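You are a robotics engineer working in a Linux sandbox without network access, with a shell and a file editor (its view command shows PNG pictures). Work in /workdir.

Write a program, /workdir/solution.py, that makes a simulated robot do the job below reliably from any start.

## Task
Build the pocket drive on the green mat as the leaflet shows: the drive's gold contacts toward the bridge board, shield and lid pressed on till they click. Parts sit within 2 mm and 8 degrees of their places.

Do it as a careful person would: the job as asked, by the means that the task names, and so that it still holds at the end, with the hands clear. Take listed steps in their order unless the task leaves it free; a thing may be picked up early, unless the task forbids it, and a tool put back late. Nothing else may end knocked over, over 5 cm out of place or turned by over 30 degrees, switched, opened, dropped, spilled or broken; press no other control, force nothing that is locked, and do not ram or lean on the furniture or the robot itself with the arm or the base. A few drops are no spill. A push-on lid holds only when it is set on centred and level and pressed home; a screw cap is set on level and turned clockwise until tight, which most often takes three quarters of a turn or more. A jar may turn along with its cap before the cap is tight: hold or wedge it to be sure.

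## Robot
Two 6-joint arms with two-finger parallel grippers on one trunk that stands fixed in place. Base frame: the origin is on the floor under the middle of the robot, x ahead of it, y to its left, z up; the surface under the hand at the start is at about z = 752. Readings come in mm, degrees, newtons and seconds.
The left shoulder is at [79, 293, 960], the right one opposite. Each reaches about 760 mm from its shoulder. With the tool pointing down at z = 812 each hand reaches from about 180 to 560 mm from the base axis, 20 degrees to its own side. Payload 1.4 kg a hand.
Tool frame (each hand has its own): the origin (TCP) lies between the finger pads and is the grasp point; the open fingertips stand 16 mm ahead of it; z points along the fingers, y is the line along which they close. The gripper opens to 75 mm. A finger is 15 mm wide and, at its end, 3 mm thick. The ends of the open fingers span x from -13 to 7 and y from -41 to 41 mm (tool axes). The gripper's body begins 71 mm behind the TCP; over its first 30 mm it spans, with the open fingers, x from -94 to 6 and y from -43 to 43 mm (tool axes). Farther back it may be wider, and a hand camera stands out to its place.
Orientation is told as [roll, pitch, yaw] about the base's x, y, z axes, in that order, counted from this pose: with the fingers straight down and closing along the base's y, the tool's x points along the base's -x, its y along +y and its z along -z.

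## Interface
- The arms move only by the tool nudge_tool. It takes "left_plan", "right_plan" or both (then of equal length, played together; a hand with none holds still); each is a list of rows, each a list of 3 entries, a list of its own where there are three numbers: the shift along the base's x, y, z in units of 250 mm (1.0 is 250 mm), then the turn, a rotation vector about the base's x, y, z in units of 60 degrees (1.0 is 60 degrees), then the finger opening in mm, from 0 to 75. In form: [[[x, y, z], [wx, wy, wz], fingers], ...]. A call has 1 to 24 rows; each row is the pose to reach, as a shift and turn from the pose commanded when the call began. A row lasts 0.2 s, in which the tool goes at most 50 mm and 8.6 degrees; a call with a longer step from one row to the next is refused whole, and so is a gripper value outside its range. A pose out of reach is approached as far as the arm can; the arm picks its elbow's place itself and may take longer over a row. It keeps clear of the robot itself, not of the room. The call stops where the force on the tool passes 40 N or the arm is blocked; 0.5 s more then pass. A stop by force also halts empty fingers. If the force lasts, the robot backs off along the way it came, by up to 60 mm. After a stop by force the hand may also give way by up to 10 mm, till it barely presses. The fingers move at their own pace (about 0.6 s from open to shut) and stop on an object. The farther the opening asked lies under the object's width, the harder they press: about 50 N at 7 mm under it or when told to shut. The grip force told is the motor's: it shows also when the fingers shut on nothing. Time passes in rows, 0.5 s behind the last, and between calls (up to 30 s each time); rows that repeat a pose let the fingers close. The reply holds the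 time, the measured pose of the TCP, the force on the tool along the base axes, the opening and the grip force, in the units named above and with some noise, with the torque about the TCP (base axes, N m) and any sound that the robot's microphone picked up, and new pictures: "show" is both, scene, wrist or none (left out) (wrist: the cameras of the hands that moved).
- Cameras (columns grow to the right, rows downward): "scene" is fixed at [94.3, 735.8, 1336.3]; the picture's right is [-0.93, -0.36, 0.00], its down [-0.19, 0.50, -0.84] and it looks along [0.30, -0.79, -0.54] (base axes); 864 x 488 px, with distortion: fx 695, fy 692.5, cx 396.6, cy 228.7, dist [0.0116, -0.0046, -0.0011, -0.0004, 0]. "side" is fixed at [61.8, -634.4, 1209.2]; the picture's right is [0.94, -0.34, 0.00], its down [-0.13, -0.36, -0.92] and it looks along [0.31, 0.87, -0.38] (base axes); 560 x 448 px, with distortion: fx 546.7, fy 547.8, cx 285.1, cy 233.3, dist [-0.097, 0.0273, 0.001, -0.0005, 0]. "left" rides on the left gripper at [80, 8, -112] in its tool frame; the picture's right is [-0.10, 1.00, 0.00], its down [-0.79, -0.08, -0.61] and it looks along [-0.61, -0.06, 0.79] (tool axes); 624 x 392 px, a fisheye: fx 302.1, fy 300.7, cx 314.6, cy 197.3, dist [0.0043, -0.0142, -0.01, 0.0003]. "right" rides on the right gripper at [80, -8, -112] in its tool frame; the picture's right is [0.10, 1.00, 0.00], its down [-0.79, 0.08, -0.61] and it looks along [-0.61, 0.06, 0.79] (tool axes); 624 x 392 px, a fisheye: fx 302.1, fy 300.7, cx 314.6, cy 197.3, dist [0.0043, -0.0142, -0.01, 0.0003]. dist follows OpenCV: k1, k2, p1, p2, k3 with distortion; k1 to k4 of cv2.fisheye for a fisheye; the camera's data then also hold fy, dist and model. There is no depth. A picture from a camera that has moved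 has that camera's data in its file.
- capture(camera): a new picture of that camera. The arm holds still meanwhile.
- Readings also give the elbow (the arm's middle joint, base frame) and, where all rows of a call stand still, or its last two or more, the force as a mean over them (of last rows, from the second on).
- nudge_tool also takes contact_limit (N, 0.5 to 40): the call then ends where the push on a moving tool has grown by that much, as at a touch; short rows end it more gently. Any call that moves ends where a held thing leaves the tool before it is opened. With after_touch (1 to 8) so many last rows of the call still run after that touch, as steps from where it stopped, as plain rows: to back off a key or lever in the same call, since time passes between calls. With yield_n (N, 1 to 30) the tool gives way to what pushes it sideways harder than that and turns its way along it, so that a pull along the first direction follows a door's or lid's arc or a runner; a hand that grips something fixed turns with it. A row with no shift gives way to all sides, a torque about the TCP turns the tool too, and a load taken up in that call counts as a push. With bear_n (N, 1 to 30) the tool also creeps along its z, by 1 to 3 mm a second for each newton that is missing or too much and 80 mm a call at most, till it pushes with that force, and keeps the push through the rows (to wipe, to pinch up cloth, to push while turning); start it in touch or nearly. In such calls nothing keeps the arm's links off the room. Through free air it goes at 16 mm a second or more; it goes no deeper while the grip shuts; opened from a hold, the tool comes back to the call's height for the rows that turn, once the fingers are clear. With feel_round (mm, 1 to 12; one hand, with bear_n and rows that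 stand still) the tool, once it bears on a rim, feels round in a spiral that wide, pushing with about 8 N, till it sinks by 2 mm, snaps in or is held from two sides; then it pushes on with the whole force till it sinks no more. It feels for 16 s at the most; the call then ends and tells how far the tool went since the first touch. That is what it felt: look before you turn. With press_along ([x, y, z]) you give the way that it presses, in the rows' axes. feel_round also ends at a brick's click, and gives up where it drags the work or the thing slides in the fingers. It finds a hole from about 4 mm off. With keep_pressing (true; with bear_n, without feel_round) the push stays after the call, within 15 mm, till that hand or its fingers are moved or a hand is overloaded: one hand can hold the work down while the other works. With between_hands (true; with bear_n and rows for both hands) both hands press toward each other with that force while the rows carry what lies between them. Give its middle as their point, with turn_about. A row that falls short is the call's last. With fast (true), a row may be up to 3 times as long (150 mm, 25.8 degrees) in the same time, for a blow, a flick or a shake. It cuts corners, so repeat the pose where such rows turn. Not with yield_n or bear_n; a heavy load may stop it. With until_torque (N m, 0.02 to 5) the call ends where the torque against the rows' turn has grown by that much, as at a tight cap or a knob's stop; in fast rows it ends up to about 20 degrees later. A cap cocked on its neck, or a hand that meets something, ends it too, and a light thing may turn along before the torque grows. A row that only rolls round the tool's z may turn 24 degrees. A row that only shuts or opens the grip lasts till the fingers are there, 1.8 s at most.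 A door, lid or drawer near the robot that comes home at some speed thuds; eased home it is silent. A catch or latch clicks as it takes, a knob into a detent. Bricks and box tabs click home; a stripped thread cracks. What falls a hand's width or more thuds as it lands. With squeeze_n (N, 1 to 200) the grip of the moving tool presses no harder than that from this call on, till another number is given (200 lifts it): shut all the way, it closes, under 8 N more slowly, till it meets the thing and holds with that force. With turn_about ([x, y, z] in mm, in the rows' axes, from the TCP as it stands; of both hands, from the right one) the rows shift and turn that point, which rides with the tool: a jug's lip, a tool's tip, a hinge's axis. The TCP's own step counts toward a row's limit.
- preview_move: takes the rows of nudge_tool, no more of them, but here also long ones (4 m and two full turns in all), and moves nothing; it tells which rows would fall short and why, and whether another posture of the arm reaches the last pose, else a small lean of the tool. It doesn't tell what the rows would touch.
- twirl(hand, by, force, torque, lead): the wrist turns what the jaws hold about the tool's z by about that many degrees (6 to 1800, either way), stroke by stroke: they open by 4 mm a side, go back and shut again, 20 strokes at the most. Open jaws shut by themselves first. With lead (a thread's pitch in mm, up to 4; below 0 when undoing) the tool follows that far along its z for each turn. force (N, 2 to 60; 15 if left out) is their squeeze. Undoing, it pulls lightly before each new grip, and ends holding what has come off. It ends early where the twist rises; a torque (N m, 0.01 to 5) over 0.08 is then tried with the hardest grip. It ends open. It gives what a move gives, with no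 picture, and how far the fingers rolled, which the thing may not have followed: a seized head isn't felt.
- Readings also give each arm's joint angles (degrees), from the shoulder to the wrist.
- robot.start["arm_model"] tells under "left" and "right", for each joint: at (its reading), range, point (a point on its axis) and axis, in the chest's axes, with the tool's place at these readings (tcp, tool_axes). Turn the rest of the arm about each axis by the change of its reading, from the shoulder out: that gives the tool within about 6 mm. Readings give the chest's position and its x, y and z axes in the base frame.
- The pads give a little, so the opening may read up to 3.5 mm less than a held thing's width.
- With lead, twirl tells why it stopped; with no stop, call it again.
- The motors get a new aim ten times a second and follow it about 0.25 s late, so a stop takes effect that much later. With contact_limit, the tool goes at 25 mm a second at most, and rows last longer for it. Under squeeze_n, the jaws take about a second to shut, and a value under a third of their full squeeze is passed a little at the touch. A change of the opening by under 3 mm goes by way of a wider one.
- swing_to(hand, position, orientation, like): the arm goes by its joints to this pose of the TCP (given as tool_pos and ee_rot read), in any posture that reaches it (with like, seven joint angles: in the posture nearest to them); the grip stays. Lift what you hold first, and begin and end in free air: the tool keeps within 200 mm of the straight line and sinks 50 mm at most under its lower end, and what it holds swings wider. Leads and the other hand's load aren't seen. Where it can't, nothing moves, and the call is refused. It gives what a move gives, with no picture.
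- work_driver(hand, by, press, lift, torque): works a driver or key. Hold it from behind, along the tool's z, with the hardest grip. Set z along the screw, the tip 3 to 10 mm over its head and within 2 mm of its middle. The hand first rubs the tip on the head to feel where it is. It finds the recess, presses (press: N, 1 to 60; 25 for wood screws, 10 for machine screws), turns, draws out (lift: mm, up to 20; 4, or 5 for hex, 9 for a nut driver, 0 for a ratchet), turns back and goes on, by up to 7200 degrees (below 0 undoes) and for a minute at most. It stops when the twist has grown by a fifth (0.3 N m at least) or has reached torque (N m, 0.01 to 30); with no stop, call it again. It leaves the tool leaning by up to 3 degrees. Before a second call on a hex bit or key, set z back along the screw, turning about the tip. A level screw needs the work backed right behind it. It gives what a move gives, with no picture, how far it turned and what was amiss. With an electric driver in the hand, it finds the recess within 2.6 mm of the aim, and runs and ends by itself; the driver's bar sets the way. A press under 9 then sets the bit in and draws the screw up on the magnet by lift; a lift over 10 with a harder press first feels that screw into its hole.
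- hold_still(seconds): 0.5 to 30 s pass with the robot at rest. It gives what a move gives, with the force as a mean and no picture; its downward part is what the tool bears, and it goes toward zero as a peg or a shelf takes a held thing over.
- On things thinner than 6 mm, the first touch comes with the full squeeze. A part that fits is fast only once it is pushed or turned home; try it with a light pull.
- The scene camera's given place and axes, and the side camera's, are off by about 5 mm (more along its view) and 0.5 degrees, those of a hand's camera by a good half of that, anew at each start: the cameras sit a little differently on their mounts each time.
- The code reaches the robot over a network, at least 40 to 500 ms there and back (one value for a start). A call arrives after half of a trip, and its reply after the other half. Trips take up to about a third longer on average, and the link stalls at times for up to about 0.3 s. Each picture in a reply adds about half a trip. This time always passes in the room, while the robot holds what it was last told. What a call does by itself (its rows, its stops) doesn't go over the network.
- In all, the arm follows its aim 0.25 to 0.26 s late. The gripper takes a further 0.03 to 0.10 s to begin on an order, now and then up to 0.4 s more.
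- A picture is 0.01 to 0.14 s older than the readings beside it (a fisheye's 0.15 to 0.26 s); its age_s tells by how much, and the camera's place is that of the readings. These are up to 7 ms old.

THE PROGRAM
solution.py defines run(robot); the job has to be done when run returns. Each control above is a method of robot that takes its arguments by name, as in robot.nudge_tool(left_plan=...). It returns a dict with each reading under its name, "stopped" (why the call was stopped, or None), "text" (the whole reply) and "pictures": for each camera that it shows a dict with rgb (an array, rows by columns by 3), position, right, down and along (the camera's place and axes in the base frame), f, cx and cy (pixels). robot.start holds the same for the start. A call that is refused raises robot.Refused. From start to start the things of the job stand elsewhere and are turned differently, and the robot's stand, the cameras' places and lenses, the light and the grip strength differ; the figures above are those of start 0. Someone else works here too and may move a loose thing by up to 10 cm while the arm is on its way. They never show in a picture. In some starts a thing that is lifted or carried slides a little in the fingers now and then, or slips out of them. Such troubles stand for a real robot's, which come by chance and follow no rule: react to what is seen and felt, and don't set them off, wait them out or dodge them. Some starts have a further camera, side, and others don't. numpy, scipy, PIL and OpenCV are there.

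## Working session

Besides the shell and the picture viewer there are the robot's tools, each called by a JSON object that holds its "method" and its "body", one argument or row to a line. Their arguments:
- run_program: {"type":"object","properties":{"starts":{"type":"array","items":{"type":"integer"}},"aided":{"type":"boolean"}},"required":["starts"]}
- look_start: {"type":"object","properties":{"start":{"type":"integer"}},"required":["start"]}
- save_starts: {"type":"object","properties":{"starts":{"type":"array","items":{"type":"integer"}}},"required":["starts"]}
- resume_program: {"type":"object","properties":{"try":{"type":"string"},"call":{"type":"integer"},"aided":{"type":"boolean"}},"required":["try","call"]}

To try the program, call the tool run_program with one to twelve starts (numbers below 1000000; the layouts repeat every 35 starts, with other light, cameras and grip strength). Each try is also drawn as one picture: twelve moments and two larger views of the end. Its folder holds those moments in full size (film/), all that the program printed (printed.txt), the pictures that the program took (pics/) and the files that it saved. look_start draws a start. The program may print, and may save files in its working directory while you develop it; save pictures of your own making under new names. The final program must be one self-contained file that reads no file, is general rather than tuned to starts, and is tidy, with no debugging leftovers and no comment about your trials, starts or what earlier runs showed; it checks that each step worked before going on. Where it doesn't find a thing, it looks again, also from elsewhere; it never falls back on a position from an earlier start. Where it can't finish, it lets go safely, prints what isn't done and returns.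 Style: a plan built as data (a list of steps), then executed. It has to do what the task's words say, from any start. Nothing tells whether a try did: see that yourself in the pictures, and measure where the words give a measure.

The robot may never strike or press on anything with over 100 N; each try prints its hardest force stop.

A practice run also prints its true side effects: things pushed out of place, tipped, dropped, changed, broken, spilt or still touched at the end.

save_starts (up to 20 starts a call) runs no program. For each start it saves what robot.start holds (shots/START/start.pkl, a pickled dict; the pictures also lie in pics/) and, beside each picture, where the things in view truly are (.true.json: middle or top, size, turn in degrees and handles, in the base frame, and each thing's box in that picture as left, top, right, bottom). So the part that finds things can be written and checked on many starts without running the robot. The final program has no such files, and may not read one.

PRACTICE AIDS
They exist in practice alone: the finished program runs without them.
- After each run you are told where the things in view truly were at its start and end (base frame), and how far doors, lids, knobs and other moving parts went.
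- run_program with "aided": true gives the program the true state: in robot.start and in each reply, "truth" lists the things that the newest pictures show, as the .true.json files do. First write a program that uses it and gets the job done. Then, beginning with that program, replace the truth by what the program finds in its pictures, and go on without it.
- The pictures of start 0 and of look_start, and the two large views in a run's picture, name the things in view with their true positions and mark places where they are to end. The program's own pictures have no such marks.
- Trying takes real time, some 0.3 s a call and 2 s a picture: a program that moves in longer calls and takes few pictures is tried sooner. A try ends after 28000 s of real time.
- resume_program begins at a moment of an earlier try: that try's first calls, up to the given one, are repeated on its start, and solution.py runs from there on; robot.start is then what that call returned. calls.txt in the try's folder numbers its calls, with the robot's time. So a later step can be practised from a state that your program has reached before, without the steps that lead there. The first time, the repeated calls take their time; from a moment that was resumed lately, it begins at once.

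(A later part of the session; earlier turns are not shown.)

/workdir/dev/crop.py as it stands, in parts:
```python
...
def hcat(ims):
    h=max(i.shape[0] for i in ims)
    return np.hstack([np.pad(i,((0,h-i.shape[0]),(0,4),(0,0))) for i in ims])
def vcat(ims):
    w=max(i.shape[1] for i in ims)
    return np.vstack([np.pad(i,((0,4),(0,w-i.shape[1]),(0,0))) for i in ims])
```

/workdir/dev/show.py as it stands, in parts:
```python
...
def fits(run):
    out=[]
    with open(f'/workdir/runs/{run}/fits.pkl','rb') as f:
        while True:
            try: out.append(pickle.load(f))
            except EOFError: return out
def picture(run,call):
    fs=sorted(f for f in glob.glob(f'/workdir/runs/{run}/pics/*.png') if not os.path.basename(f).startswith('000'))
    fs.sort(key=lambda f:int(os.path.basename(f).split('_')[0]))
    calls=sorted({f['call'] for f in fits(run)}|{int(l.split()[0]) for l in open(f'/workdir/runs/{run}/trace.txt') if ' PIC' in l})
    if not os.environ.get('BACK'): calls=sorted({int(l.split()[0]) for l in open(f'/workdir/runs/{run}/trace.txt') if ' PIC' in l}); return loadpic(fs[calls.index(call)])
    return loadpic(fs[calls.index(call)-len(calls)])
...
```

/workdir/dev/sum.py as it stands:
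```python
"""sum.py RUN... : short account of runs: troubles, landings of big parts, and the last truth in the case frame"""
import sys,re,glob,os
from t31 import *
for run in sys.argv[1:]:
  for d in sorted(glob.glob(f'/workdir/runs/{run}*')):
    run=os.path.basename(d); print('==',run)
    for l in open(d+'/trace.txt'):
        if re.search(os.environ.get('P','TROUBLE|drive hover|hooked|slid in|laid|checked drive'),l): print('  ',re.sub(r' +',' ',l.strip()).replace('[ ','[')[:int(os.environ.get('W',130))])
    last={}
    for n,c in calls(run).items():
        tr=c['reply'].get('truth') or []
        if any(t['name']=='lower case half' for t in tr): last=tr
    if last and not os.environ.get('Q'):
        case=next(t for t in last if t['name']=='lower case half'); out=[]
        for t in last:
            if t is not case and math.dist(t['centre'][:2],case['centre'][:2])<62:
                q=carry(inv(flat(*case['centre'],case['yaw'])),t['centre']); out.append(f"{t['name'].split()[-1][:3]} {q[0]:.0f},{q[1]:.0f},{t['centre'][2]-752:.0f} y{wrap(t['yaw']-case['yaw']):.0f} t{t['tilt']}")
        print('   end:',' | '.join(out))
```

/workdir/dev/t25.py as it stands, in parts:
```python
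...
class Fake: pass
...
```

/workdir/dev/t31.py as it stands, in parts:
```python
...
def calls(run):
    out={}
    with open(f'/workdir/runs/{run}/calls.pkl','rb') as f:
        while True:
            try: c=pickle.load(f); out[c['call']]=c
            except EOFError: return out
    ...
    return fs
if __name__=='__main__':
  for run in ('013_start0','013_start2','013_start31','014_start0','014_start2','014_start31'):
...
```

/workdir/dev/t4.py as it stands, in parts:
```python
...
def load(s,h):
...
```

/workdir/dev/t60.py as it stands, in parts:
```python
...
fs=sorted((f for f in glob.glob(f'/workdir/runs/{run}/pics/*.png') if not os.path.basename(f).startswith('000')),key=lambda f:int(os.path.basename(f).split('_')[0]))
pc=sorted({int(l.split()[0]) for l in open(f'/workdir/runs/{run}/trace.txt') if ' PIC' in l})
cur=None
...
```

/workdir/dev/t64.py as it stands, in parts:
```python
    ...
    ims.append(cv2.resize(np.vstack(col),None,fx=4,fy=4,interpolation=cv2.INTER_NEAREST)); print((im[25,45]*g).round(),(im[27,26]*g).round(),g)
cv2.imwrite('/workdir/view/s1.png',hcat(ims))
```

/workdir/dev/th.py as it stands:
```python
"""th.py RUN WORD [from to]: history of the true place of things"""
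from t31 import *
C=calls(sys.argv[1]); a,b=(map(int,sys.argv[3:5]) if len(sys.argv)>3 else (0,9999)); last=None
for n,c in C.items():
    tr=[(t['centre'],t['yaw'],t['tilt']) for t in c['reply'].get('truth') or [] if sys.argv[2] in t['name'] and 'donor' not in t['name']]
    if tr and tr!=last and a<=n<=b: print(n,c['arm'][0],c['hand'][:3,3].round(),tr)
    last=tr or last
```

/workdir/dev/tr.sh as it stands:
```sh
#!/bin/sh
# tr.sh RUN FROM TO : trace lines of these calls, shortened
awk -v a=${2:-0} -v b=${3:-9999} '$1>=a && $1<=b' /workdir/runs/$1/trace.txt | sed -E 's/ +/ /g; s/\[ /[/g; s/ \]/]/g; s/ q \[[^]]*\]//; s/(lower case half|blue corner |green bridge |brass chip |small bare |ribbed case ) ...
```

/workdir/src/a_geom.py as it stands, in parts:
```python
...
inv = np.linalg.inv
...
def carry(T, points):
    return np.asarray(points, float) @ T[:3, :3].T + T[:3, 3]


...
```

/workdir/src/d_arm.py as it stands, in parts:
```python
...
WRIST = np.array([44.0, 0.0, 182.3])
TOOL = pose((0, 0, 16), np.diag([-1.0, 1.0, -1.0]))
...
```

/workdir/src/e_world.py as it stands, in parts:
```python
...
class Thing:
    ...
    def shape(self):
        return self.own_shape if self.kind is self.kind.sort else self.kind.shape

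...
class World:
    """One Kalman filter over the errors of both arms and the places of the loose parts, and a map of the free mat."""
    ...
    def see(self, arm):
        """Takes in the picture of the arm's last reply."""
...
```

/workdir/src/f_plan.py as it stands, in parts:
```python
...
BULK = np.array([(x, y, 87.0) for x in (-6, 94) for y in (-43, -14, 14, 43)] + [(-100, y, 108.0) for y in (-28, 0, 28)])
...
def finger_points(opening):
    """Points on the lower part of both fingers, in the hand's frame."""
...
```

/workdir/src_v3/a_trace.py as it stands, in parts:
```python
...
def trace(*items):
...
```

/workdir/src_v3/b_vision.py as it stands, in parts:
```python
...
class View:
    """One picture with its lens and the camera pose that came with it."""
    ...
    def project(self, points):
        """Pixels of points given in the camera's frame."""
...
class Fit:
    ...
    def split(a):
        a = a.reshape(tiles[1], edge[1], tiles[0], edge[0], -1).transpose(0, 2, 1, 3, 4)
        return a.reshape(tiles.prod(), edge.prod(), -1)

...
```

```bash
cd /workdir/dev && python th.py 022_start16 lid; python th.py 022_start16 bumper 83 999 | cut -c1-200 | grep -v "351.0, -12.0" | head -3; cat > t65.py <<'E'
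from t31 import *
def crop_truth(run,n,word,C,r=26,s=4):
    v=picture(run,n); c=C[n]; tr=[t for t in c['reply']['truth'] if word in t['name']]
    if not tr: return None
    F=[f for f in fits(run) if f['arm']==c['arm']]; tips=F[-1]['tips']
    p=v.project(carry(inv(c['hand']@inv(tips)),np.array(tr[0]['centre']))); x,y=p.astype(int)
    im=np.pad(v.rgb,((r,r),(r,r),(0,0)))[max(y,0):y+2*r,max(x,0):x+2*r,::-1]
    if im.shape[:2]!=(2*r,2*r): return None
    im=cv2.resize(im,None,fx=s,fy=s,interpolation=cv2.INTER_CUBIC); cv2.putText(im,f"{n} t{tr[0]['tilt']}",(3,16),0,.55,(255,255,255),1); return im
if __name__=='__main__':
    run='022_start16'; C=calls(run)
    pc=sorted({int(l.split()[0]) for l in open(f'/workdir/runs/{run}/trace.txt') if ' PIC' in l})
    print([n for n in pc if 30<n<240])
    ims=[crop_truth(run,n,'shield',C) for n in pc if n in (31,37) or 83<=n<=85 or 108<=n<=113 or 121<=n<=131 or 140<=n<=147 or 168<=n<=174 or 210<=n<=217]
    ims=[i for i in ims if i is not None]
    cv2.imwrite('/workdir/view/s1.png',vcat([hcat(ims[i:i+7]) for i in range(0,len(ims),7)]))
E
python t65.py; V='search|view|update|found|held|truth|====' ./tr.sh 022_start16 231 245
```

```text
1 l [296. 378. 947.] [([423.0, -128.0, 758.0], -86.0, 0)]
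155 r [ 348. -110.  769.] [([424.0, -128.0, 758.0], -86.0, 0)]
178 r [ 341. -102.  758.] [([427.0, -124.0, 758.0], -86.0, 0)]
183 r [ 346. -110.  769.] [([431.0, -120.0, 758.0], -85.0, 0)]
439 l [ 350. -105.  757.] [([435.0, -116.0, 758.0], -85.0, 0)]
106 l [312. -31. 765.] [([439.0, -45.0, 758.0], -137.0, 0), ([350.0, -12.0, 758.0], 62.0, 2), ([422.0, -232.0, 758.0], -22.0, 0), ([478.0, -230.0, 758.0], -91.0, 0)]
107 l [313. -32. 766.] [([439.0, -45.0, 758.0], -137.0, 0), ([350.0, -12.0, 758.0], 61.0, 0), ([422.0, -232.0, 758.0], -22.0, 0), ([478.0, -230.0, 758.0], -91.0, 0)]
367 r [ 308. -119.  757.] [([439.0, -45.0, 758.0], -137.0, 0), ([380.0, -19.0, 758.0], 89.0, 0), ([422.0, -232.0, 758.0], -22.0, 0), ([478.0, -230.0, 758.0], -91.0, 0)]
[31, 37, 38, 39, 40, 41, 45, 46, 47, 48, 51, 52, 53, 55, 56, 57, 58, 62, 63, 67, 68, 71, 72, 77, 79, 83, 84, 85, 86, 93, 94, 95, 97, 100, 104, 105, 109, 110, 112, 113, 117, 118, 122, 124, 128, 131, 136, 137, 141, 143, 147, 148, 152, 154, 158, 159, 161, 163, 170, 171, 173, 174, 179, 181, 185, 186, 188, 190, 194, 195, 199, 200, 202, 203, 208, 213, 214, 216, 217, 221, 222, 226, 227, 229, 231, 237, 238]
231 . r 736.10 [287.9 -130.9 772.6 -91.7] miss [-0.9 -0.9 -0.6] F [-0.2 0.5 1.8] w 75.20 0.10 PIC 
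231 not measured lid (0.21 1.00 True)
231 pick chip shield [288.76 -116.96 752. 0. 0. -91.27] moved 0.99 0.41 doubt 0.98
232 . r 739.20 [288. -129.3 773.2 -91.9] miss [-0.5 0. -0.5] F [-0.9 0. -0.8] w 26.20 0.00 
233 . r 741.40 [288.1 -115.7 762.7 -91.4] miss [-0.9 0.4 4.5] F [-10.9 -5.8 32.6] w 25.30 0.10 
233 TROUBLE the right hand met something on its way down
234 . r 742.90 [286.1 -115.7 763.7 -92.] miss [-2.9 0.4 1.1] F [-1.9 -1.3 7.2] w 32.10 0.10 
235 . r 743.90 [289.4 -115.2 790.5 -91.6] miss [0.2 0.8 -0.1] F [-0.1 -0.3 -1.2] w 32.10 0.20 
236 . r 748.80 [308.5 -93.4 821. 44.3] miss [0.3 1.7 0.9] F [-2.2 -1.6 0.2] w 74.50 0.10 
237 . r 750.20 [304.5 -91. 813.9 44.9] miss [-0.5 0.4 1.9] F [0.2 0. 0.4] w 74.50 0.10 PIC 
237 not measured lid (0.22 0.71 True)
238 . r 756.80 [318.6 -137.7 790.6 -45.] miss [-1.2 -0. 1.9] F [-0.1 -0.7 1.5] w 74.50 0.10 PIC 
238 not measured lid (0.26 0.66 True)
239 . r 763.20 [268.1 -104.4 796.4 132.2] miss [0.9 -0.7 0.] F [0.8 0.6 -0.7] w 74.50 0.00 
240 . r 765.00 [263.9 -98.4 789.7 134.8] miss [0.6 0. 1.3] F [-0.4 -0.5 1.6] w 74.50 0.00 PIC 
240 examined (((1.00 0.00 0.00) [0.26 0.6 0.27]) ((0.00 0.00 -1.00) [0.32 0.47 0.44])) [289.79 -116.79 751.18 1.08 1.46 -90.32]
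240 move right chip shield [0. 0. 6.1 0. 40. 0.] [326. -88. 755.15 41.61 -72.07 49.59] 34.56 False
241 . r 771.40 [235. -125.2 793. -18.2] miss [-0.5 -0.8 -0.5] F [-1.1 0.7 1.1] w 74.50 0.10 
242 . r 775.00 [289.8 -131.8 773.5 -90.2] miss [-0.2 -0.8 -0.] F [-0.1 -0.7 1.1] w 74.50 0.00 PIC 
242 not measured lid (0.21 1.00 True)
242 pick chip shield [289.05 -116.75 752. 0. 0. -90.6] moved 0.94 0.27 doubt 0.95
243 . r 778.20 [289.1 -130.8 773.9 -90.4] miss [-0.6 -0.3 0.1] F [0.2 -0.9 1.6] w 26.40 0.00 
244 . r 780.40 [288.4 -115.1 762.2 -90.7] miss [-0.9 1.3 4.1] F [-7.4 -5.3 28.1] w 25.70 0.00 
245 . r 782.80 [288.5 -115.9 762.7 -90.6] miss [-1. 1. 5.7] F [-1.4 -0.2 3.9] w 26.30 0.20 stopped in row 8 (right hand): the force on the tool passed its limit at 40 N (
245 TROUBLE the right arm stopped: stopped in row 8 (right hand): the force on the tool passed its limit at 40 N (the readings are from after the stop); the commanded pos
```

View /workdir/view/s1.png

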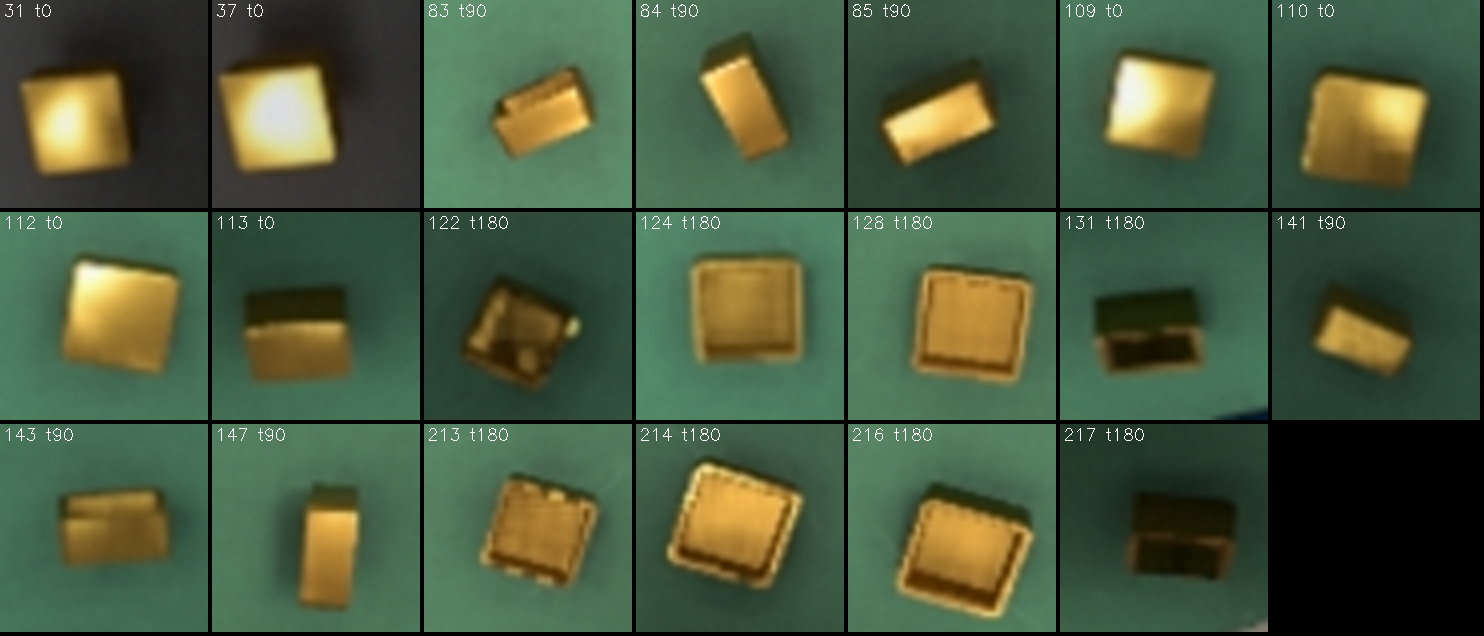

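```bash
cd /workdir/dev && cat > t66.py <<'E'
from t25 import *
trace=lambda *a:None
ims=[]
for s,cam,an in ((0,'side',1),(0,'scene',0),(5,'side',1)):
    rb=Fake(); rb.start=st=pickle.load(open(f'/workdir/shots/{s}/start.pkl','rb')); w=World(rb); arm=w.arms[an]
    if cam not in st['pictures']: continue
    v=View(st['pictures'][cam]); w.see(arm); H=inv(v.told)@arm.hand
    c=v.project(carry(H,(0,0,100))); lo=np.maximum(c-120,0).astype(int); k=3
    im=cv2.resize(np.clip(v.rgb[lo[1]:lo[1]+240,lo[0]:lo[0]+240,::-1].astype(float)**0.6*13,0,255).astype(np.uint8),None,fx=k,fy=k,interpolation=cv2.INTER_CUBIC)
    for P,col in ((BULK,(0,0,255)),(finger_points(75.0)[::5],(0,255,0)),(np.array([(-80,0,128),WRIST]),(255,0,0))):
        for p in (v.project(carry(H,P))-lo+.5)*k: cv2.circle(im,tuple(p.astype(int)),2,col,-1)
    ims.append(im)
cv2.imwrite('/workdir/view/s1.png',hcat(ims[:2]))
E
python t66.py
```

```text
(no output)
```

View /workdir/view/s1.png

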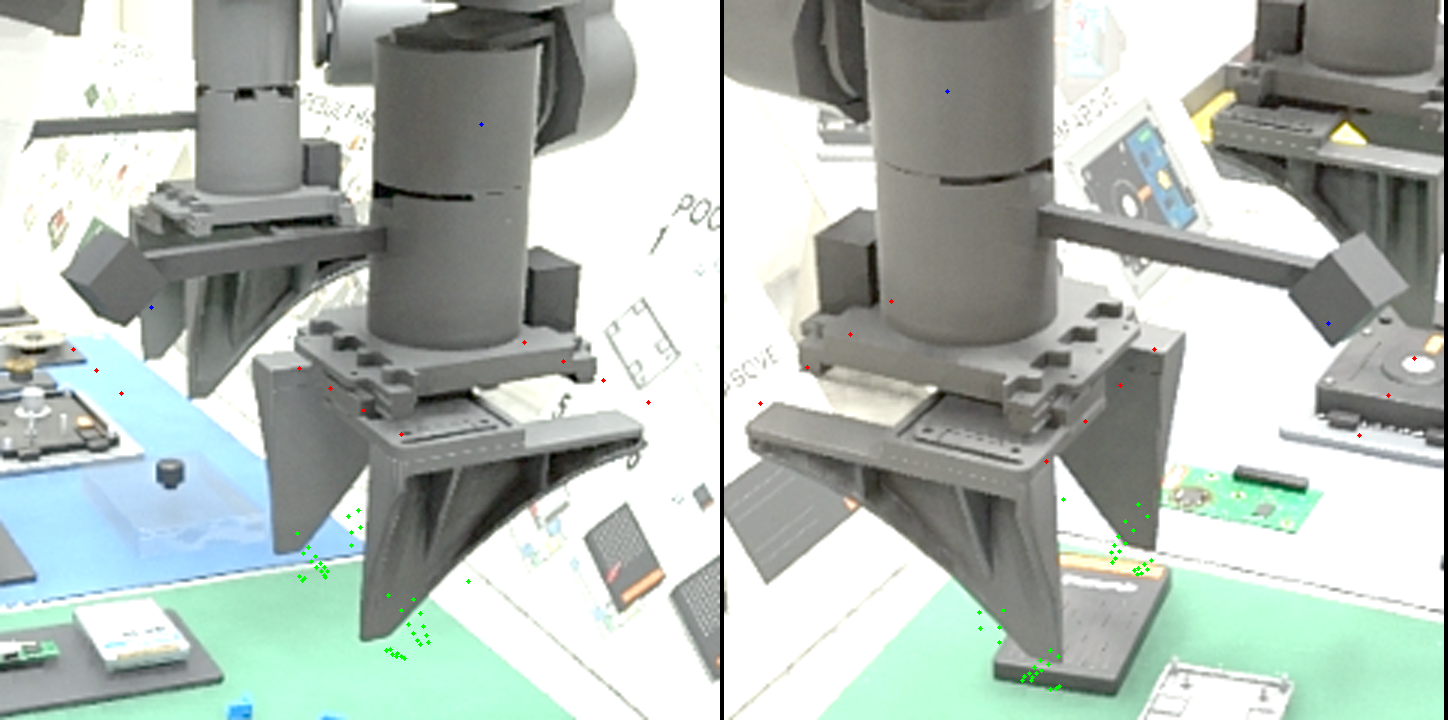

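```bash
cd /workdir/dev && a=$(grep "===== drive between" ../runs/022_start25/trace.txt | head -1 | cut -d' ' -f1); V='search|view|found|====' W=200 ./tr.sh 022_start25 $a $((a+22)) | head -70; python th.py 022_start25 drive | head -20
```

```text
178 . r 557.40 [448.2 47.6 799.2 30.3] miss [0.1 -0.7 -1.1] F [3.3 2.1 0.4] w 75.10 0.00 PIC 
178 update case [-0.39 0.19 0.69 0.02 0.32 0.08] 1.35 0.32 1.00
178 checked bumper [-0.08 -0.08 0.5 0.98 -1.32 -0.41] 0.76 True
178 checked bumper [-0.17 0.12 0.67 0.29 1.39 1.15] 0.86 True
178 checked bumper [0.21 -0.45 0.1 -1.95 -0.61 -0.55] 0.39 True
178 checked bumper [-0.34 -0.24 0.3 -2.6 2.6 0.7] 0.89 True
178 truth bumper in -45.2,-22.4 y179 t0 z2 | bumper in 24.6,-23.4 y-90 t0 z2 | bumper in -45.2,23.8 y90 t0 z2 | bumper in 24.7,22.7 y0 t0 z2 | board in 43.9,0.1 y-1 t0 z4 | drive 581,189 y-103 t0 z14 
178 move left drive [14. 0. 2.8 0. 0. 0.] [427.83 40.51 757.1 0.01 0.02 -60.69] 1.35 True
179 . r 561.30 [449.3 48.5 809.2 30.3] miss [1. 0.1 -2.6] F [-1. -2. -0.4] w 75.10 0.00 
180 . r 564.90 [300.1 -381.6 947.8 2.1] miss [3.8 -0.7 -1.8] F [2.3 -1.1 0.8] w 75.10 0.20 
181 . l 569.70 [577.5 173.8 788.1 -102.5] miss [-0.9 -0.9 -1.2] F [4.6 -1.3 0.5] w 74.70 0.00 PIC 
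181 update drive [-4.25 3.98 8.71 0.34 0.46 0.16] 72.64 0.23 1.00
181 update drive [-4.25 3.98 8.71 0.34 0.46 0.16] 11.26 0.23 1.00
181 pick drive [583.36 188.84 765.71 0.02 -0.08 -102.84] moved 1.38 0.01 doubt 0.44
181 truth drive 581,189 y-103 t0 z14
182 . l 571.70 [576. 170.1 782.5 -102.8] miss [1.4 -1.8 2.1] F [-3.5 1.1 -0.5] w 65.90 0.00 
183 . l 574.00 [580.1 174.9 769. -102.8] miss [-0.3 -0.6 -0.2] F [-3.5 0.7 0.7] w 65.90 0.10 
184 . l 577.50 [582.8 175.2 770.6 -102.8] miss [2.3 -0.3 1.6] F [-5. 1.2 0.9] w 0.00 16.90 
184 gripped [-0.55 2.46 2.08 0.45 -0.02 0.02] 0.00 53.70
184 TROUBLE the fingers did not close on the drive as they should
185 . l 579.70 [582. 175.1 772.5 -102.8] miss [1.6 -0.4 1.2] F [0.3 -0.5 -0.1] w 5.80 0.10 
186 . l 580.80 [582.9 174.5 792.1 -102.8] miss [2. -0.8 1.5] F [-3.6 1.2 0.6] w 5.80 0.00 
187 . l 583.00 [566.1 168.9 823.3 -105.] miss [-0.2 0. -2.4] F [5.3 -2.3 0.1] w 74.70 0.20 PIC 
188 . l 592.30 [567.6 183.5 817.7 -15.2] miss [-0.6 -0.1 -1.] F [3.2 -1.8 -0.4] w 74.70 0.00 PIC 
189 . l 597.80 [587.8 218.5 829.6 105.] miss [-0.8 1.2 -1.4] F [2.4 0.1 -0.4] w 74.70 0.10 PIC 
189 examined (((0 0 1) [0.23 0.24 0.25])) [583.07 188.44 767.31 -0.25 -0.35 -102.68]
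189 truth drive 581,189 y-103 t0 z14
190 . l 603.40 [463.1 20.5 794.6 0.2] miss [-0.4 1.5 -1.3] F [4.6 -2.5 0.4] w 74.70 0.10 PIC 
190 update case [2.04 0.45 1.3 0.88 0.6 0.32] 17.35 0.30 0.92
190 checked bridge board [0.45 -0.35 -0.1 0.25 -1.13 0.1] 0.20 False
191 . l 609.00 [423.1 0.3 797.4 -90.] miss [0.8 0.1 1.6] F [1.3 0.1 0.3] w 74.70 0.00 PIC 
191 update case [-1.82 -0.39 0.18 -0.19 1.04 -0.22] 8.41 0.34 0.87
191 checked bridge board [0.75 -0.28 -0.73 -0.88 -1.84 -0.32] -0.05 True
191 truth bumper in -45.2,-22.4 y179 t0 z2 | bumper in 24.6,-23.4 y-90 t0 z2 | bumper in -45.2,23.8 y90 t0 z2 | bumper in 24.7,22.7 y0 t0 z2 | board in 43.9,0.1 y-1 t0 z4 | drive 581,189 y-103 t0 z14 
192 . l 612.50 [422.4 0.1 796. -90.3] miss [0.5 -0. 1.7] F [0.2 -0.3 1.1] w 74.70 0.20 PIC 
192 update case [-0.46 -0.32 0.29 -0.12 0.97 -0.05] 7.20 0.35 0.87
192 checked bumper [0. 0. 0. 0. 0. 0.] 0.00 False
192 checked bumper [0.28 0.04 0.1 -0.12 -3.12 1.16] 0.47 False
192 checked bumper [-0.45 0.02 -0.06 1.21 2.03 0.22] 0.30 False
192 checked bumper [0.39 0.12 -0.06 0.9 -0.1 -1.09] 0.05 False
193 . l 618.30 [461.6 20. 791.4 -0.1] miss [-1.2 1.2 -2.5] F [-1.9 1.3 -0.3] w 74.70 0.00 PIC 
193 update case [1.12 1.15 0.75 0.79 0.77 0.32] 16.52 0.30 0.94
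193 checked bumper [0.47 -0.1 -0.2 0.79 -1.61 0.28] 0.08 False
193 checked bumper [0.03 0.15 0.56 0.35 -1.14 1.35] 0.73 True
193 checked bumper [-0.3 -0.63 0.42 -2.91 1.14 -0.63] 0.88 True
193 checked bumper [-0.18 0.01 0.31 1.07 3.18 0.42] 0.79 True
194 . l 623.30 [454. 56.4 797.4 75.1] miss [1.5 1. 2.] F [0.2 0.1 0.5] w 74.70 0.00 PIC 
194 update case [-1.7 -0.96 -0.56 1.12 0.46 -0.11] 16.09 0.33 0.86
194 checked bumper [0.28 -0.14 -0.07 0.58 -0.95 0.3] 0.11 True
194 checked bumper [-0.12 0.16 0.17 -0.1 1.21 1.24] 0.32 True
194 checked bumper [-0.23 -0.58 0.58 -2.24 0.65 -1.02] 0.91 True
194 checked bumper [-0.26 -0.39 -0.07 -3.74 3.6 0.95] 0.76 True
194 truth bumper in -45.2,-22.4 y179 t0 z2 | bumper in 24.6,-23.4 y-90 t0 z2 | bumper in -45.2,23.8 y90 t0 z2 | bumper in 24.7,22.7 y0 t0 z2 | board in 43.9,0.1 y-1 t0 z4 | drive 581,189 y-103 t0 z14 
194 move left drive [0. 0. 2.8 0. 0. 180.] [348. -26. 752. 0. 0. 120.] 7.77 False
195 . l 629.70 [579.7 188.8 789. 77.7] miss [-2.9 1.2 -1.4] F [-3.2 1.2 -0.8] w 74.70 0.00 PIC 
195 update drive [-1.01 16.78 11.55 2.48 -0.35 -0.05] 125.07 0.33 0.90
195 update drive [-1.01 16.78 11.55 2.48 -0.35 -0.05] 25.50 0.33 0.90
195 pick drive [589.68 187.72 766.06 -0. -0.01 -102.73] moved 6.67 0.05 doubt 0.51
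195 truth drive 581,189 y-103 t0 z14
196 . l 631.50 [571.7 190.4 777.9 77.5] miss [-0.6 1. -1.3] F [5.1 -0.4 -0.4] w 65.90 0.00 
197 . l 633.30 [600.8 188. 773.1 77.8] miss [9.9 1.4 4.6] F [-26.2 4.7 10.6] w 65.90 0.40 stopped in row 6 (left hand): the force on the tool passed its limit at 40 N (the readings are from after the 
197 TROUBLE the left arm stopped: stopped in row 6 (left hand): the force on the tool passed its limit at 40 N (the readings are from after the stop); the commanded pose is now the measured one
198 . l 634.20 [582.9 189.9 753.9 77.8] miss [-17.5 1.9 -22.2] F [2.5 -0.3 -1.] w 65.90 0.10 stopped in row 1 (left hand): the force on the tool passed its limit at 40 N (the readings are from after t
199 . l 635.40 [582.1 189.7 755.1 77.9] miss [-0.9 -0.2 -37.] F [-5.7 0.9 -3.1] w 72.00 0.00 stopped in row 2 (left hand): the force on the tool passed its limit at 40 N (the readings are from after t
200 . l 636.70 [580.6 189.4 755.4 77.9] miss [37.7 -6.4 -69.6] F [2. 0.6 -1.7] w 72.00 0.10 stopped in row 2 (left hand): the force on the tool passed its limit at 40 N (the readings are from after th
200 TROUBLE the left arm stopped: stopped in row 2 (left hand): the force on the tool passed its limit at 40 N (the readings are from after the stop); the commanded pose is now the measured one
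1 l [294. 374. 950.] [([581.0, 189.0, 770.0], -103.0, 0)]
197 l [601. 188. 773.] [([579.0, 189.0, 770.0], -102.0, 0)]
215 l [579. 175. 791.] [([579.0, 188.0, 770.0], -102.0, 0)]
219 l [591. 203. 782.] [([588.0, 188.0, 770.0], -103.0, 0)]
225 l [576. 192. 774.] [([588.0, 188.0, 770.0], -103.0, 2)]
226 l [579. 191. 777.] [([587.0, 188.0, 770.0], -103.0, 0)]
227 l [586. 193. 760.] [([598.0, 187.0, 781.0], -105.0, 48)]
228 l [578. 194. 764.] [([581.0, 191.0, 770.0], -103.0, 0)]
235 l [601. 192. 787.] [([579.0, 191.0, 770.0], -103.0, 0)]
248 l [580. 182. 795.] [([581.0, 191.0, 770.0], -102.0, 0)]
249 l [586. 176. 787.] [([588.0, 185.0, 770.0], -98.0, 0)]
259 l [592. 193. 805.] [([591.0, 184.0, 770.0], -98.0, 0)]
260 l [589. 191. 792.] [([597.0, 183.0, 770.0], -98.0, 0)]
270 l [599. 194. 803.] [([597.0, 183.0, 770.0], -98.0, 11)]
271 l [596. 193. 788.] [([604.0, 181.0, 768.0], -101.0, 16)]
272 l [591. 193. 772.] [([616.0, 178.0, 765.0], -103.0, 17)]
273 l [591. 193. 772.] [([621.0, 177.0, 763.0], -103.0, 16)]
284 l [618. 200. 793.] [([622.0, 176.0, 763.0], -103.0, 16)]
```

```bash
cd /workdir/dev && for r in 021_start8 021_start17 022_start21 022_start12 022_start6 022_start19; do echo == $r; a=$(grep "===== drive between" ../runs/$r/trace.txt | head -1 | cut -d' ' -f1); V='search|view|found|====|update' W=150 ./tr.sh $r $a $((a+9)) | grep -E "move|pick|gripped|held" | head -4; done; Q=1 P='TROUBLE|hooked|laid|lid hover' W=110 python sum.py 022_start19 022_start12 022_start21 022_start6
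```

```text
== 021_start8
184 move right drive [28. -0.3 5.73 -58.02 7.36 -168.51] [450. -54. 752. -0. -0. -150.] 41.75 False
187 pick drive [586.04 58.03 765.81 -0.02 -0.06 -100.94] moved 0.27 0.05 doubt 0.29
190 gripped [0.89 -1.41 -0.34 -0.01 -0.1 0.05] 53.30 53.70
191 held drive [2.19 -0.7 0.61 -0.05 -0.62 0.56] 0.47 0.91
== 021_start17
124 move left drive [-0. -0.12 1.26 -12.47 -14.04 178.39] [396. 134. 752. 0. 0. 90.] 30.98 False
125 pick drive [607.63 133.36 766.04 0.02 -0.03 -90.27] moved 0.33 0.22 doubt 0.47
128 gripped [-0.97 -1.07 0.25 -0.26 -0.12 0.22] 53.50 53.70
129 held drive [-0.4 -0.53 0.24 -0.4 -0.71 0.] 0.34 0.90
== 022_start21
115 move left drive [0. 0. -1.34 -0. -20.38 178.84] [540. 126. 752. 0. 0. 60.] 41.58 False
116 pick drive [626.24 257.1 766.02 0.03 -0.06 -93.78] moved 0.33 0.06 doubt 0.42
119 gripped [-0.09 -0.85 0.53 -0.42 -0.05 0.24] 53.30 53.70
120 held drive [-0.51 -1.03 -0.25 -0.75 0.03 0.17] 0.29 0.90
== 022_start12
156 move left drive [0. 0. 3.57 12.56 -0. 179.56] [432.91 -38.89 757.1 0. 0. -149.83] 1.64 True
159 pick drive [536.21 212.13 765.98 -0.01 -0.01 -79.61] moved 0.15 0.03 doubt 0.45
163 gripped [0.91 -0.28 0.51 0.04 0.36 0.18] 52.90 53.70
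164 held drive [-0.02 0.09 0.58 -0.16 0.28 -0.09] 0.42 0.91
== 022_start6
163 move left drive [14. 0. 2.8 0. 0. 0.] [422.66 65.32 757.12 -0. 0. -29.7] 1.35 True
166 pick drive [533.23 196.09 766.06 0.01 -0.03 -91.11] moved 0.12 0.03 doubt 0.43
169 gripped [-0.33 -0.79 0.28 -0.09 -0.33 -0.25] 53.30 53.70
170 held drive [1.08 0.26 0.17 0.27 0.29 -0.05] 0.20 0.91
== 022_start19
139 move left drive [0. 0. 2.8 0. 0. 0.] [468. 26. 752. -0. -0. -150.] 10.67 False
142 pick drive [532.05 151.27 766.04 0.01 -0.01 -77.8] moved 0.01 0.00 doubt 0.45
145 gripped [0.34 0.9 0.64 0.29 -0.12 -0.17] 53.10 53.70
146 held drive [-0.14 -0.12 -0.52 -0.55 0.11 0.16] 0.22 0.90
== 022_start19
   80 TROUBLE the bumper does not sit in the fingers as it should
   160 hooked [-1.6 0.37 8.24 -0.13 4.16 -0.19] 5.41 pressing -0.25
   162 laid [-0.39 0.65 0.4 0.21 -0.1 0.13] pressing 2.22
   188 lid hover [1.01 0.53 7.59 0.05 -0.23 -0.13]
   189 hooked [2.13 0.19 7.47 0.01 4.29 -0.13] 3.49 pressing 0.28
   190 laid [-3.03 -0.1 -0.27 0.01 -0.26 -0.34] pressing 2.25
== 022_start12
   56 TROUBLE the left arm fell short of its aim
   165 TROUBLE the left arm stopped: stopped in row 10 (left hand): the held thing left the tool; the commanded p
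   206 TROUBLE the drive was not found
   218 TROUBLE the left arm stopped: stopped in row 4 (left hand): the held thing left the tool; the commanded po
   248 hooked [-1.21 -0.22 8.01 0.24 4.25 -0.15] 5.12 pressing -0.48
   250 laid [0.1 0.54 0.73 0.15 -0.89 0.09] pressing 2.43
   281 lid hover [-0.59 -1.08 4.81 -0.07 -0.27 -0.2 ]
   282 hooked [3.45 0.33 8.14 0.16 4.61 0.17] 3.86 pressing 0.89
   283 laid [-3.47 0.02 0.83 0.05 -0.13 0.31] pressing 3.27
== 022_start21
   136 hooked [-1.63 0.22 9.05 -0.04 4.19 -0.06] 6.20 pressing 0.13
   138 laid [-0.52 0.97 0.24 -0.3 0.08 0.03] pressing 2.13
   156 lid hover [0.68 -0.08 7.76 0.06 -0.22 -0.18]
   157 hooked [2.23 -0.68 8.71 0.15 4.19 -0.18] 4.82 pressing 1.39
   159 lid hover [-1.23 0.91 7.06 0.25 -0.21 0.42]
   160 hooked [1.55 0.04 7.78 -0.02 4.16 0.05] 3.91 pressing 0.63
   161 laid [-1.65 -0.92 0.04 -0.7 -0.26 -0.26] pressing 2.27
== 022_start6
   102 TROUBLE the left arm stopped: stopped in row 7 (left hand): the held thing left the tool; the commanded po
   174 hooked [-1.37 -0.13 8.46 0.03 4.29 0.11] 5.53 pressing 0.12
   179 hooked [-1.73 0.52 10.31 -0.01 4.41 -0.29] 7.31 pressing 1.47
   181 laid [1.26 0.21 -0.58 -0.14 -0.18 0.05] pressing 1.04
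   194 lid hover [-0.37 -0.57 6.82 0.07 -0.47 0.25]
   195 hooked [2.74 0.95 8.34 -0.3 4.48 0.21] 4.18 pressing 0.96
   196 laid [-2.02 -0.2 -0.44 -0.24 -0.38 0.02] pressing 2.44
```

```bash
cd /workdir/dev && python - <<'E'
from t31 import *
C=calls('022_start25')
for n in list(range(181,190))+list(range(195,204)):
    c=C[n]; r=c['reply']; print(n,np.array(r['left_joint angles']),np.array(r['left_tool_pos']),np.array(r['left_ee_rot']),'aim',(c['aim']@TOOL)[:3,3],r['left_force'],r['left_elbow'])
E
sed -n '195,200p' ../runs/022_start25/calls.txt | cut -c1-300; S=2 BOX='(0,0,624,392)' python show.py 022_start25 181p 195p
```

```text
181 [ 19.2  68.6   0.   36.6  70.1  90.2 -81.6] [576.1 166.7 809.8] [   4.7   -0.5 -100.9] aim [576.85 167.4  811.01] [4.6, -1.3, 0.5] [310.5, 212.8, 1055.1]
182 [ 19.3  68.7   0.   35.8  70.3  90.5 -81.6] [578.2 165.8 813.1] [   5.2   -0.3 -101. ] aim [576.85 167.4  811.01] [-3.5, 1.1, -0.5] [310.5, 212.8, 1055.1]
183 [ 18.8  69.    0.   38.3  67.   90.9 -82.1] [582.4 170.5 799.8] [   5.8    0.1 -100.9] aim [582.62 170.95 800.01] [-3.5, 0.7, 0.7] [312.0, 212.3, 1051.8]
184 [ 18.9  69.    0.   38.1  66.6  91.3 -82.1] [584.9 170.8 801.6] [   6.4    0.4 -100.9] aim [582.62 170.95 800.01] [-5.0, 1.2, 0.9] [312.7, 212.5, 1056.5]
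185 [ 18.9  69.1   0.   37.4  67.4  91.3 -82.1] [584.2 170.7 803.4] [   6.2    0.4 -100.9] aim [582.62 170.95 802.17] [0.3, -0.5, -0.1] [313.9, 214.0, 1053.9]
186 [ 18.9  68.8   0.   33.5  71.4  91.3 -82.1] [584.6 170.3 823.2] [   6.4    0.4 -100.9] aim [582.62 170.95 821.71] [-3.6, 1.2, 0.6] [311.0, 212.8, 1054.2]
187 [ 20.1  62.4   0.   39.1  73.2  91.4 -83.1] [567.2 164.6 853.8] [   5.4    0.7 -103.1] aim [567.2  164.47 856.21] [5.3, -2.3, 0.1] [300.2, 211.8, 1083.3]
188 [13.7 56.4  0.  51.8 54.4 91.2  0.1] [566.9 179.5 844. ] [  1.1 -17.4 -13.6] aim [567.54 179.55 845.01] [3.2, -1.8, -0.4] [291.8, 243.6, 1103.9]
189 [  4.6  59.6   0.   44.7  71.2  90.7 110.9] [589.7 217.9 852.4] [ -4.5   1.  106.3] aim [590.38 216.83 853.83] [2.4, 0.1, -0.4] [307.2, 279.4, 1091.1]
195 [ 7.7 69.4  0.  34.9 71.9 90.3 86.7] [582.1 185.9 810. ] [-3.7 -0.5 79. ] aim [584.81 184.73 811.42] [-3.2, 1.2, -0.8] [325.7, 264.5, 1054.2]
196 [ 7.8 69.7  0.  34.3 71.8 90.5 86.7] [584.3 185.6 810.1] [-4.2 -0.7 79. ] aim [584.81 184.73 811.42] [5.1, -0.4, -0.4] [323.9, 262.8, 1051.3]
197 [ 7.4 74.5  0.  25.8 70.3 89.8 86.5] [612.5 183.6 808.4] [-9.4 -0.4 79.2] aim [603.18 182.2  803.92] [-26.2, 4.7, 10.6] [331.8, 265.0, 1028.8]
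198 [ 7.3 75.7  0.  27.8 71.5 89.4 86.5] [596.2 185.5 786.9] [-5.   0.3 79.2] aim [612.5 183.6 808.9] [2.5, -0.3, -1.0] [334.7, 262.9, 1026.2]
199 [ 7.3 75.6  0.  27.7 71.7 89.3 86.5] [595.3 185.3 788. ] [-4.9  0.4 79.2] aim [596.2 185.5 825. ] [-5.7, 0.9, -3.1] [334.7, 262.9, 1026.2]
200 [ 7.2 75.5  0.  28.1 71.9 89.  86.5] [593.9 185.1 788.1] [-4.6  0.7 79.2] aim [555.68 191.55 857.67] [2.0, 0.6, -1.7] [332.4, 264.9, 1028.1]
201 [ 7.2 74.7  0.  28.  71.  88.9 86.5] [600.4 184.7 796. ] [-6.4  0.7 79.2] aim [593.9  185.1  824.73] [-5.5, 1.0, -2.5] [330.7, 266.0, 1028.0]
202 [ 7.2 73.9  0.  28.8 70.1 88.7 86.5] [602.8 183.8 800.1] [-7.2  0.8 79.2] aim [556.74 191.23 857.82] [3.7, -0.9, -0.7] [333.6, 265.3, 1032.8]
203 [ 7.2 74.8  0.  28.3 71.7 88.6 86.6] [595.7 183.9 793.7] [-5.3  1.  79.3] aim [602.8  183.8  826.03] [-1.3, -0.1, -1.7] [334.0, 266.6, 1029.6]
195 629.7 s nudge_tool
196 631.5 s nudge_tool
197 633.3 s nudge_tool
198 634.2 s nudge_tool
199 635.4 s nudge_tool
200 636.7 s nudge_tool
```

View /workdir/runs/022_start25/film.png

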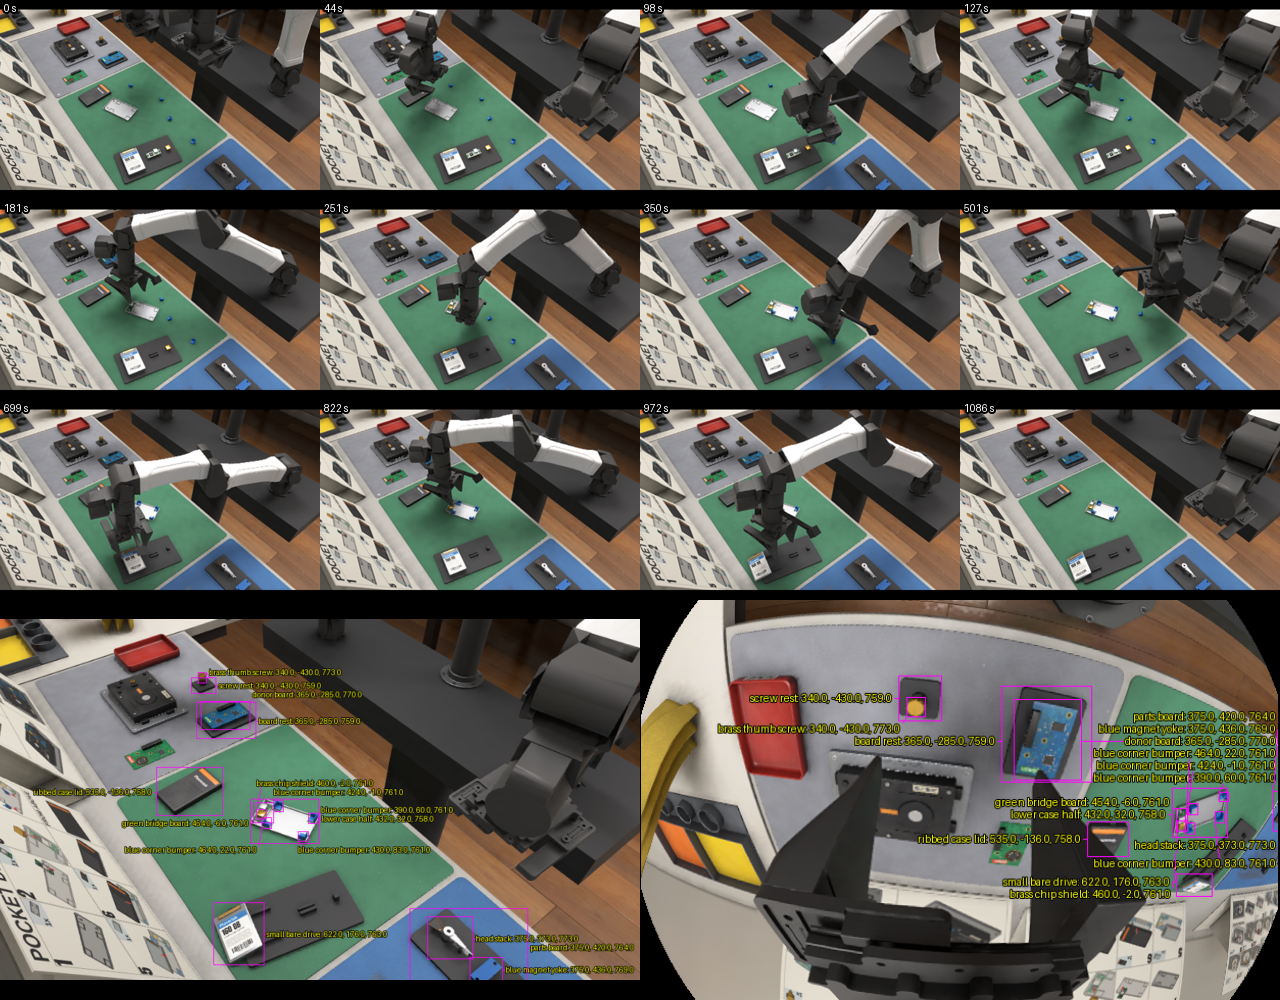

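```bash
cd /workdir && ls && wc -l src/*.py && cat build.sh && ls runs | tail -20
```

```text
build.sh
dev
pics
runs
shots
solution.py
src
src_v1
src_v2
src_v3
start0
view
    77 src/a_geom.py
    55 src/a_trace.py
   315 src/b_vision.py
   257 src/c_parts.py
   288 src/d_arm.py
   533 src/e_world.py
   297 src/f_plan.py
   596 src/g_job.py
  2418 total
#!/bin/sh
cd /workdir && cat src/[a-z]_*.py > solution.py && python -c "import ast;ast.parse(open('solution.py').read())" && wc -l solution.py
017_start2
017_start4
017_start5
017_start7
018_start7
019_start7
020_start2
020_start4
020_start5
020_start7
021_start17
021_start19
021_start8
021_start9
022_start12
022_start16
022_start19
022_start21
022_start25
022_start6
```

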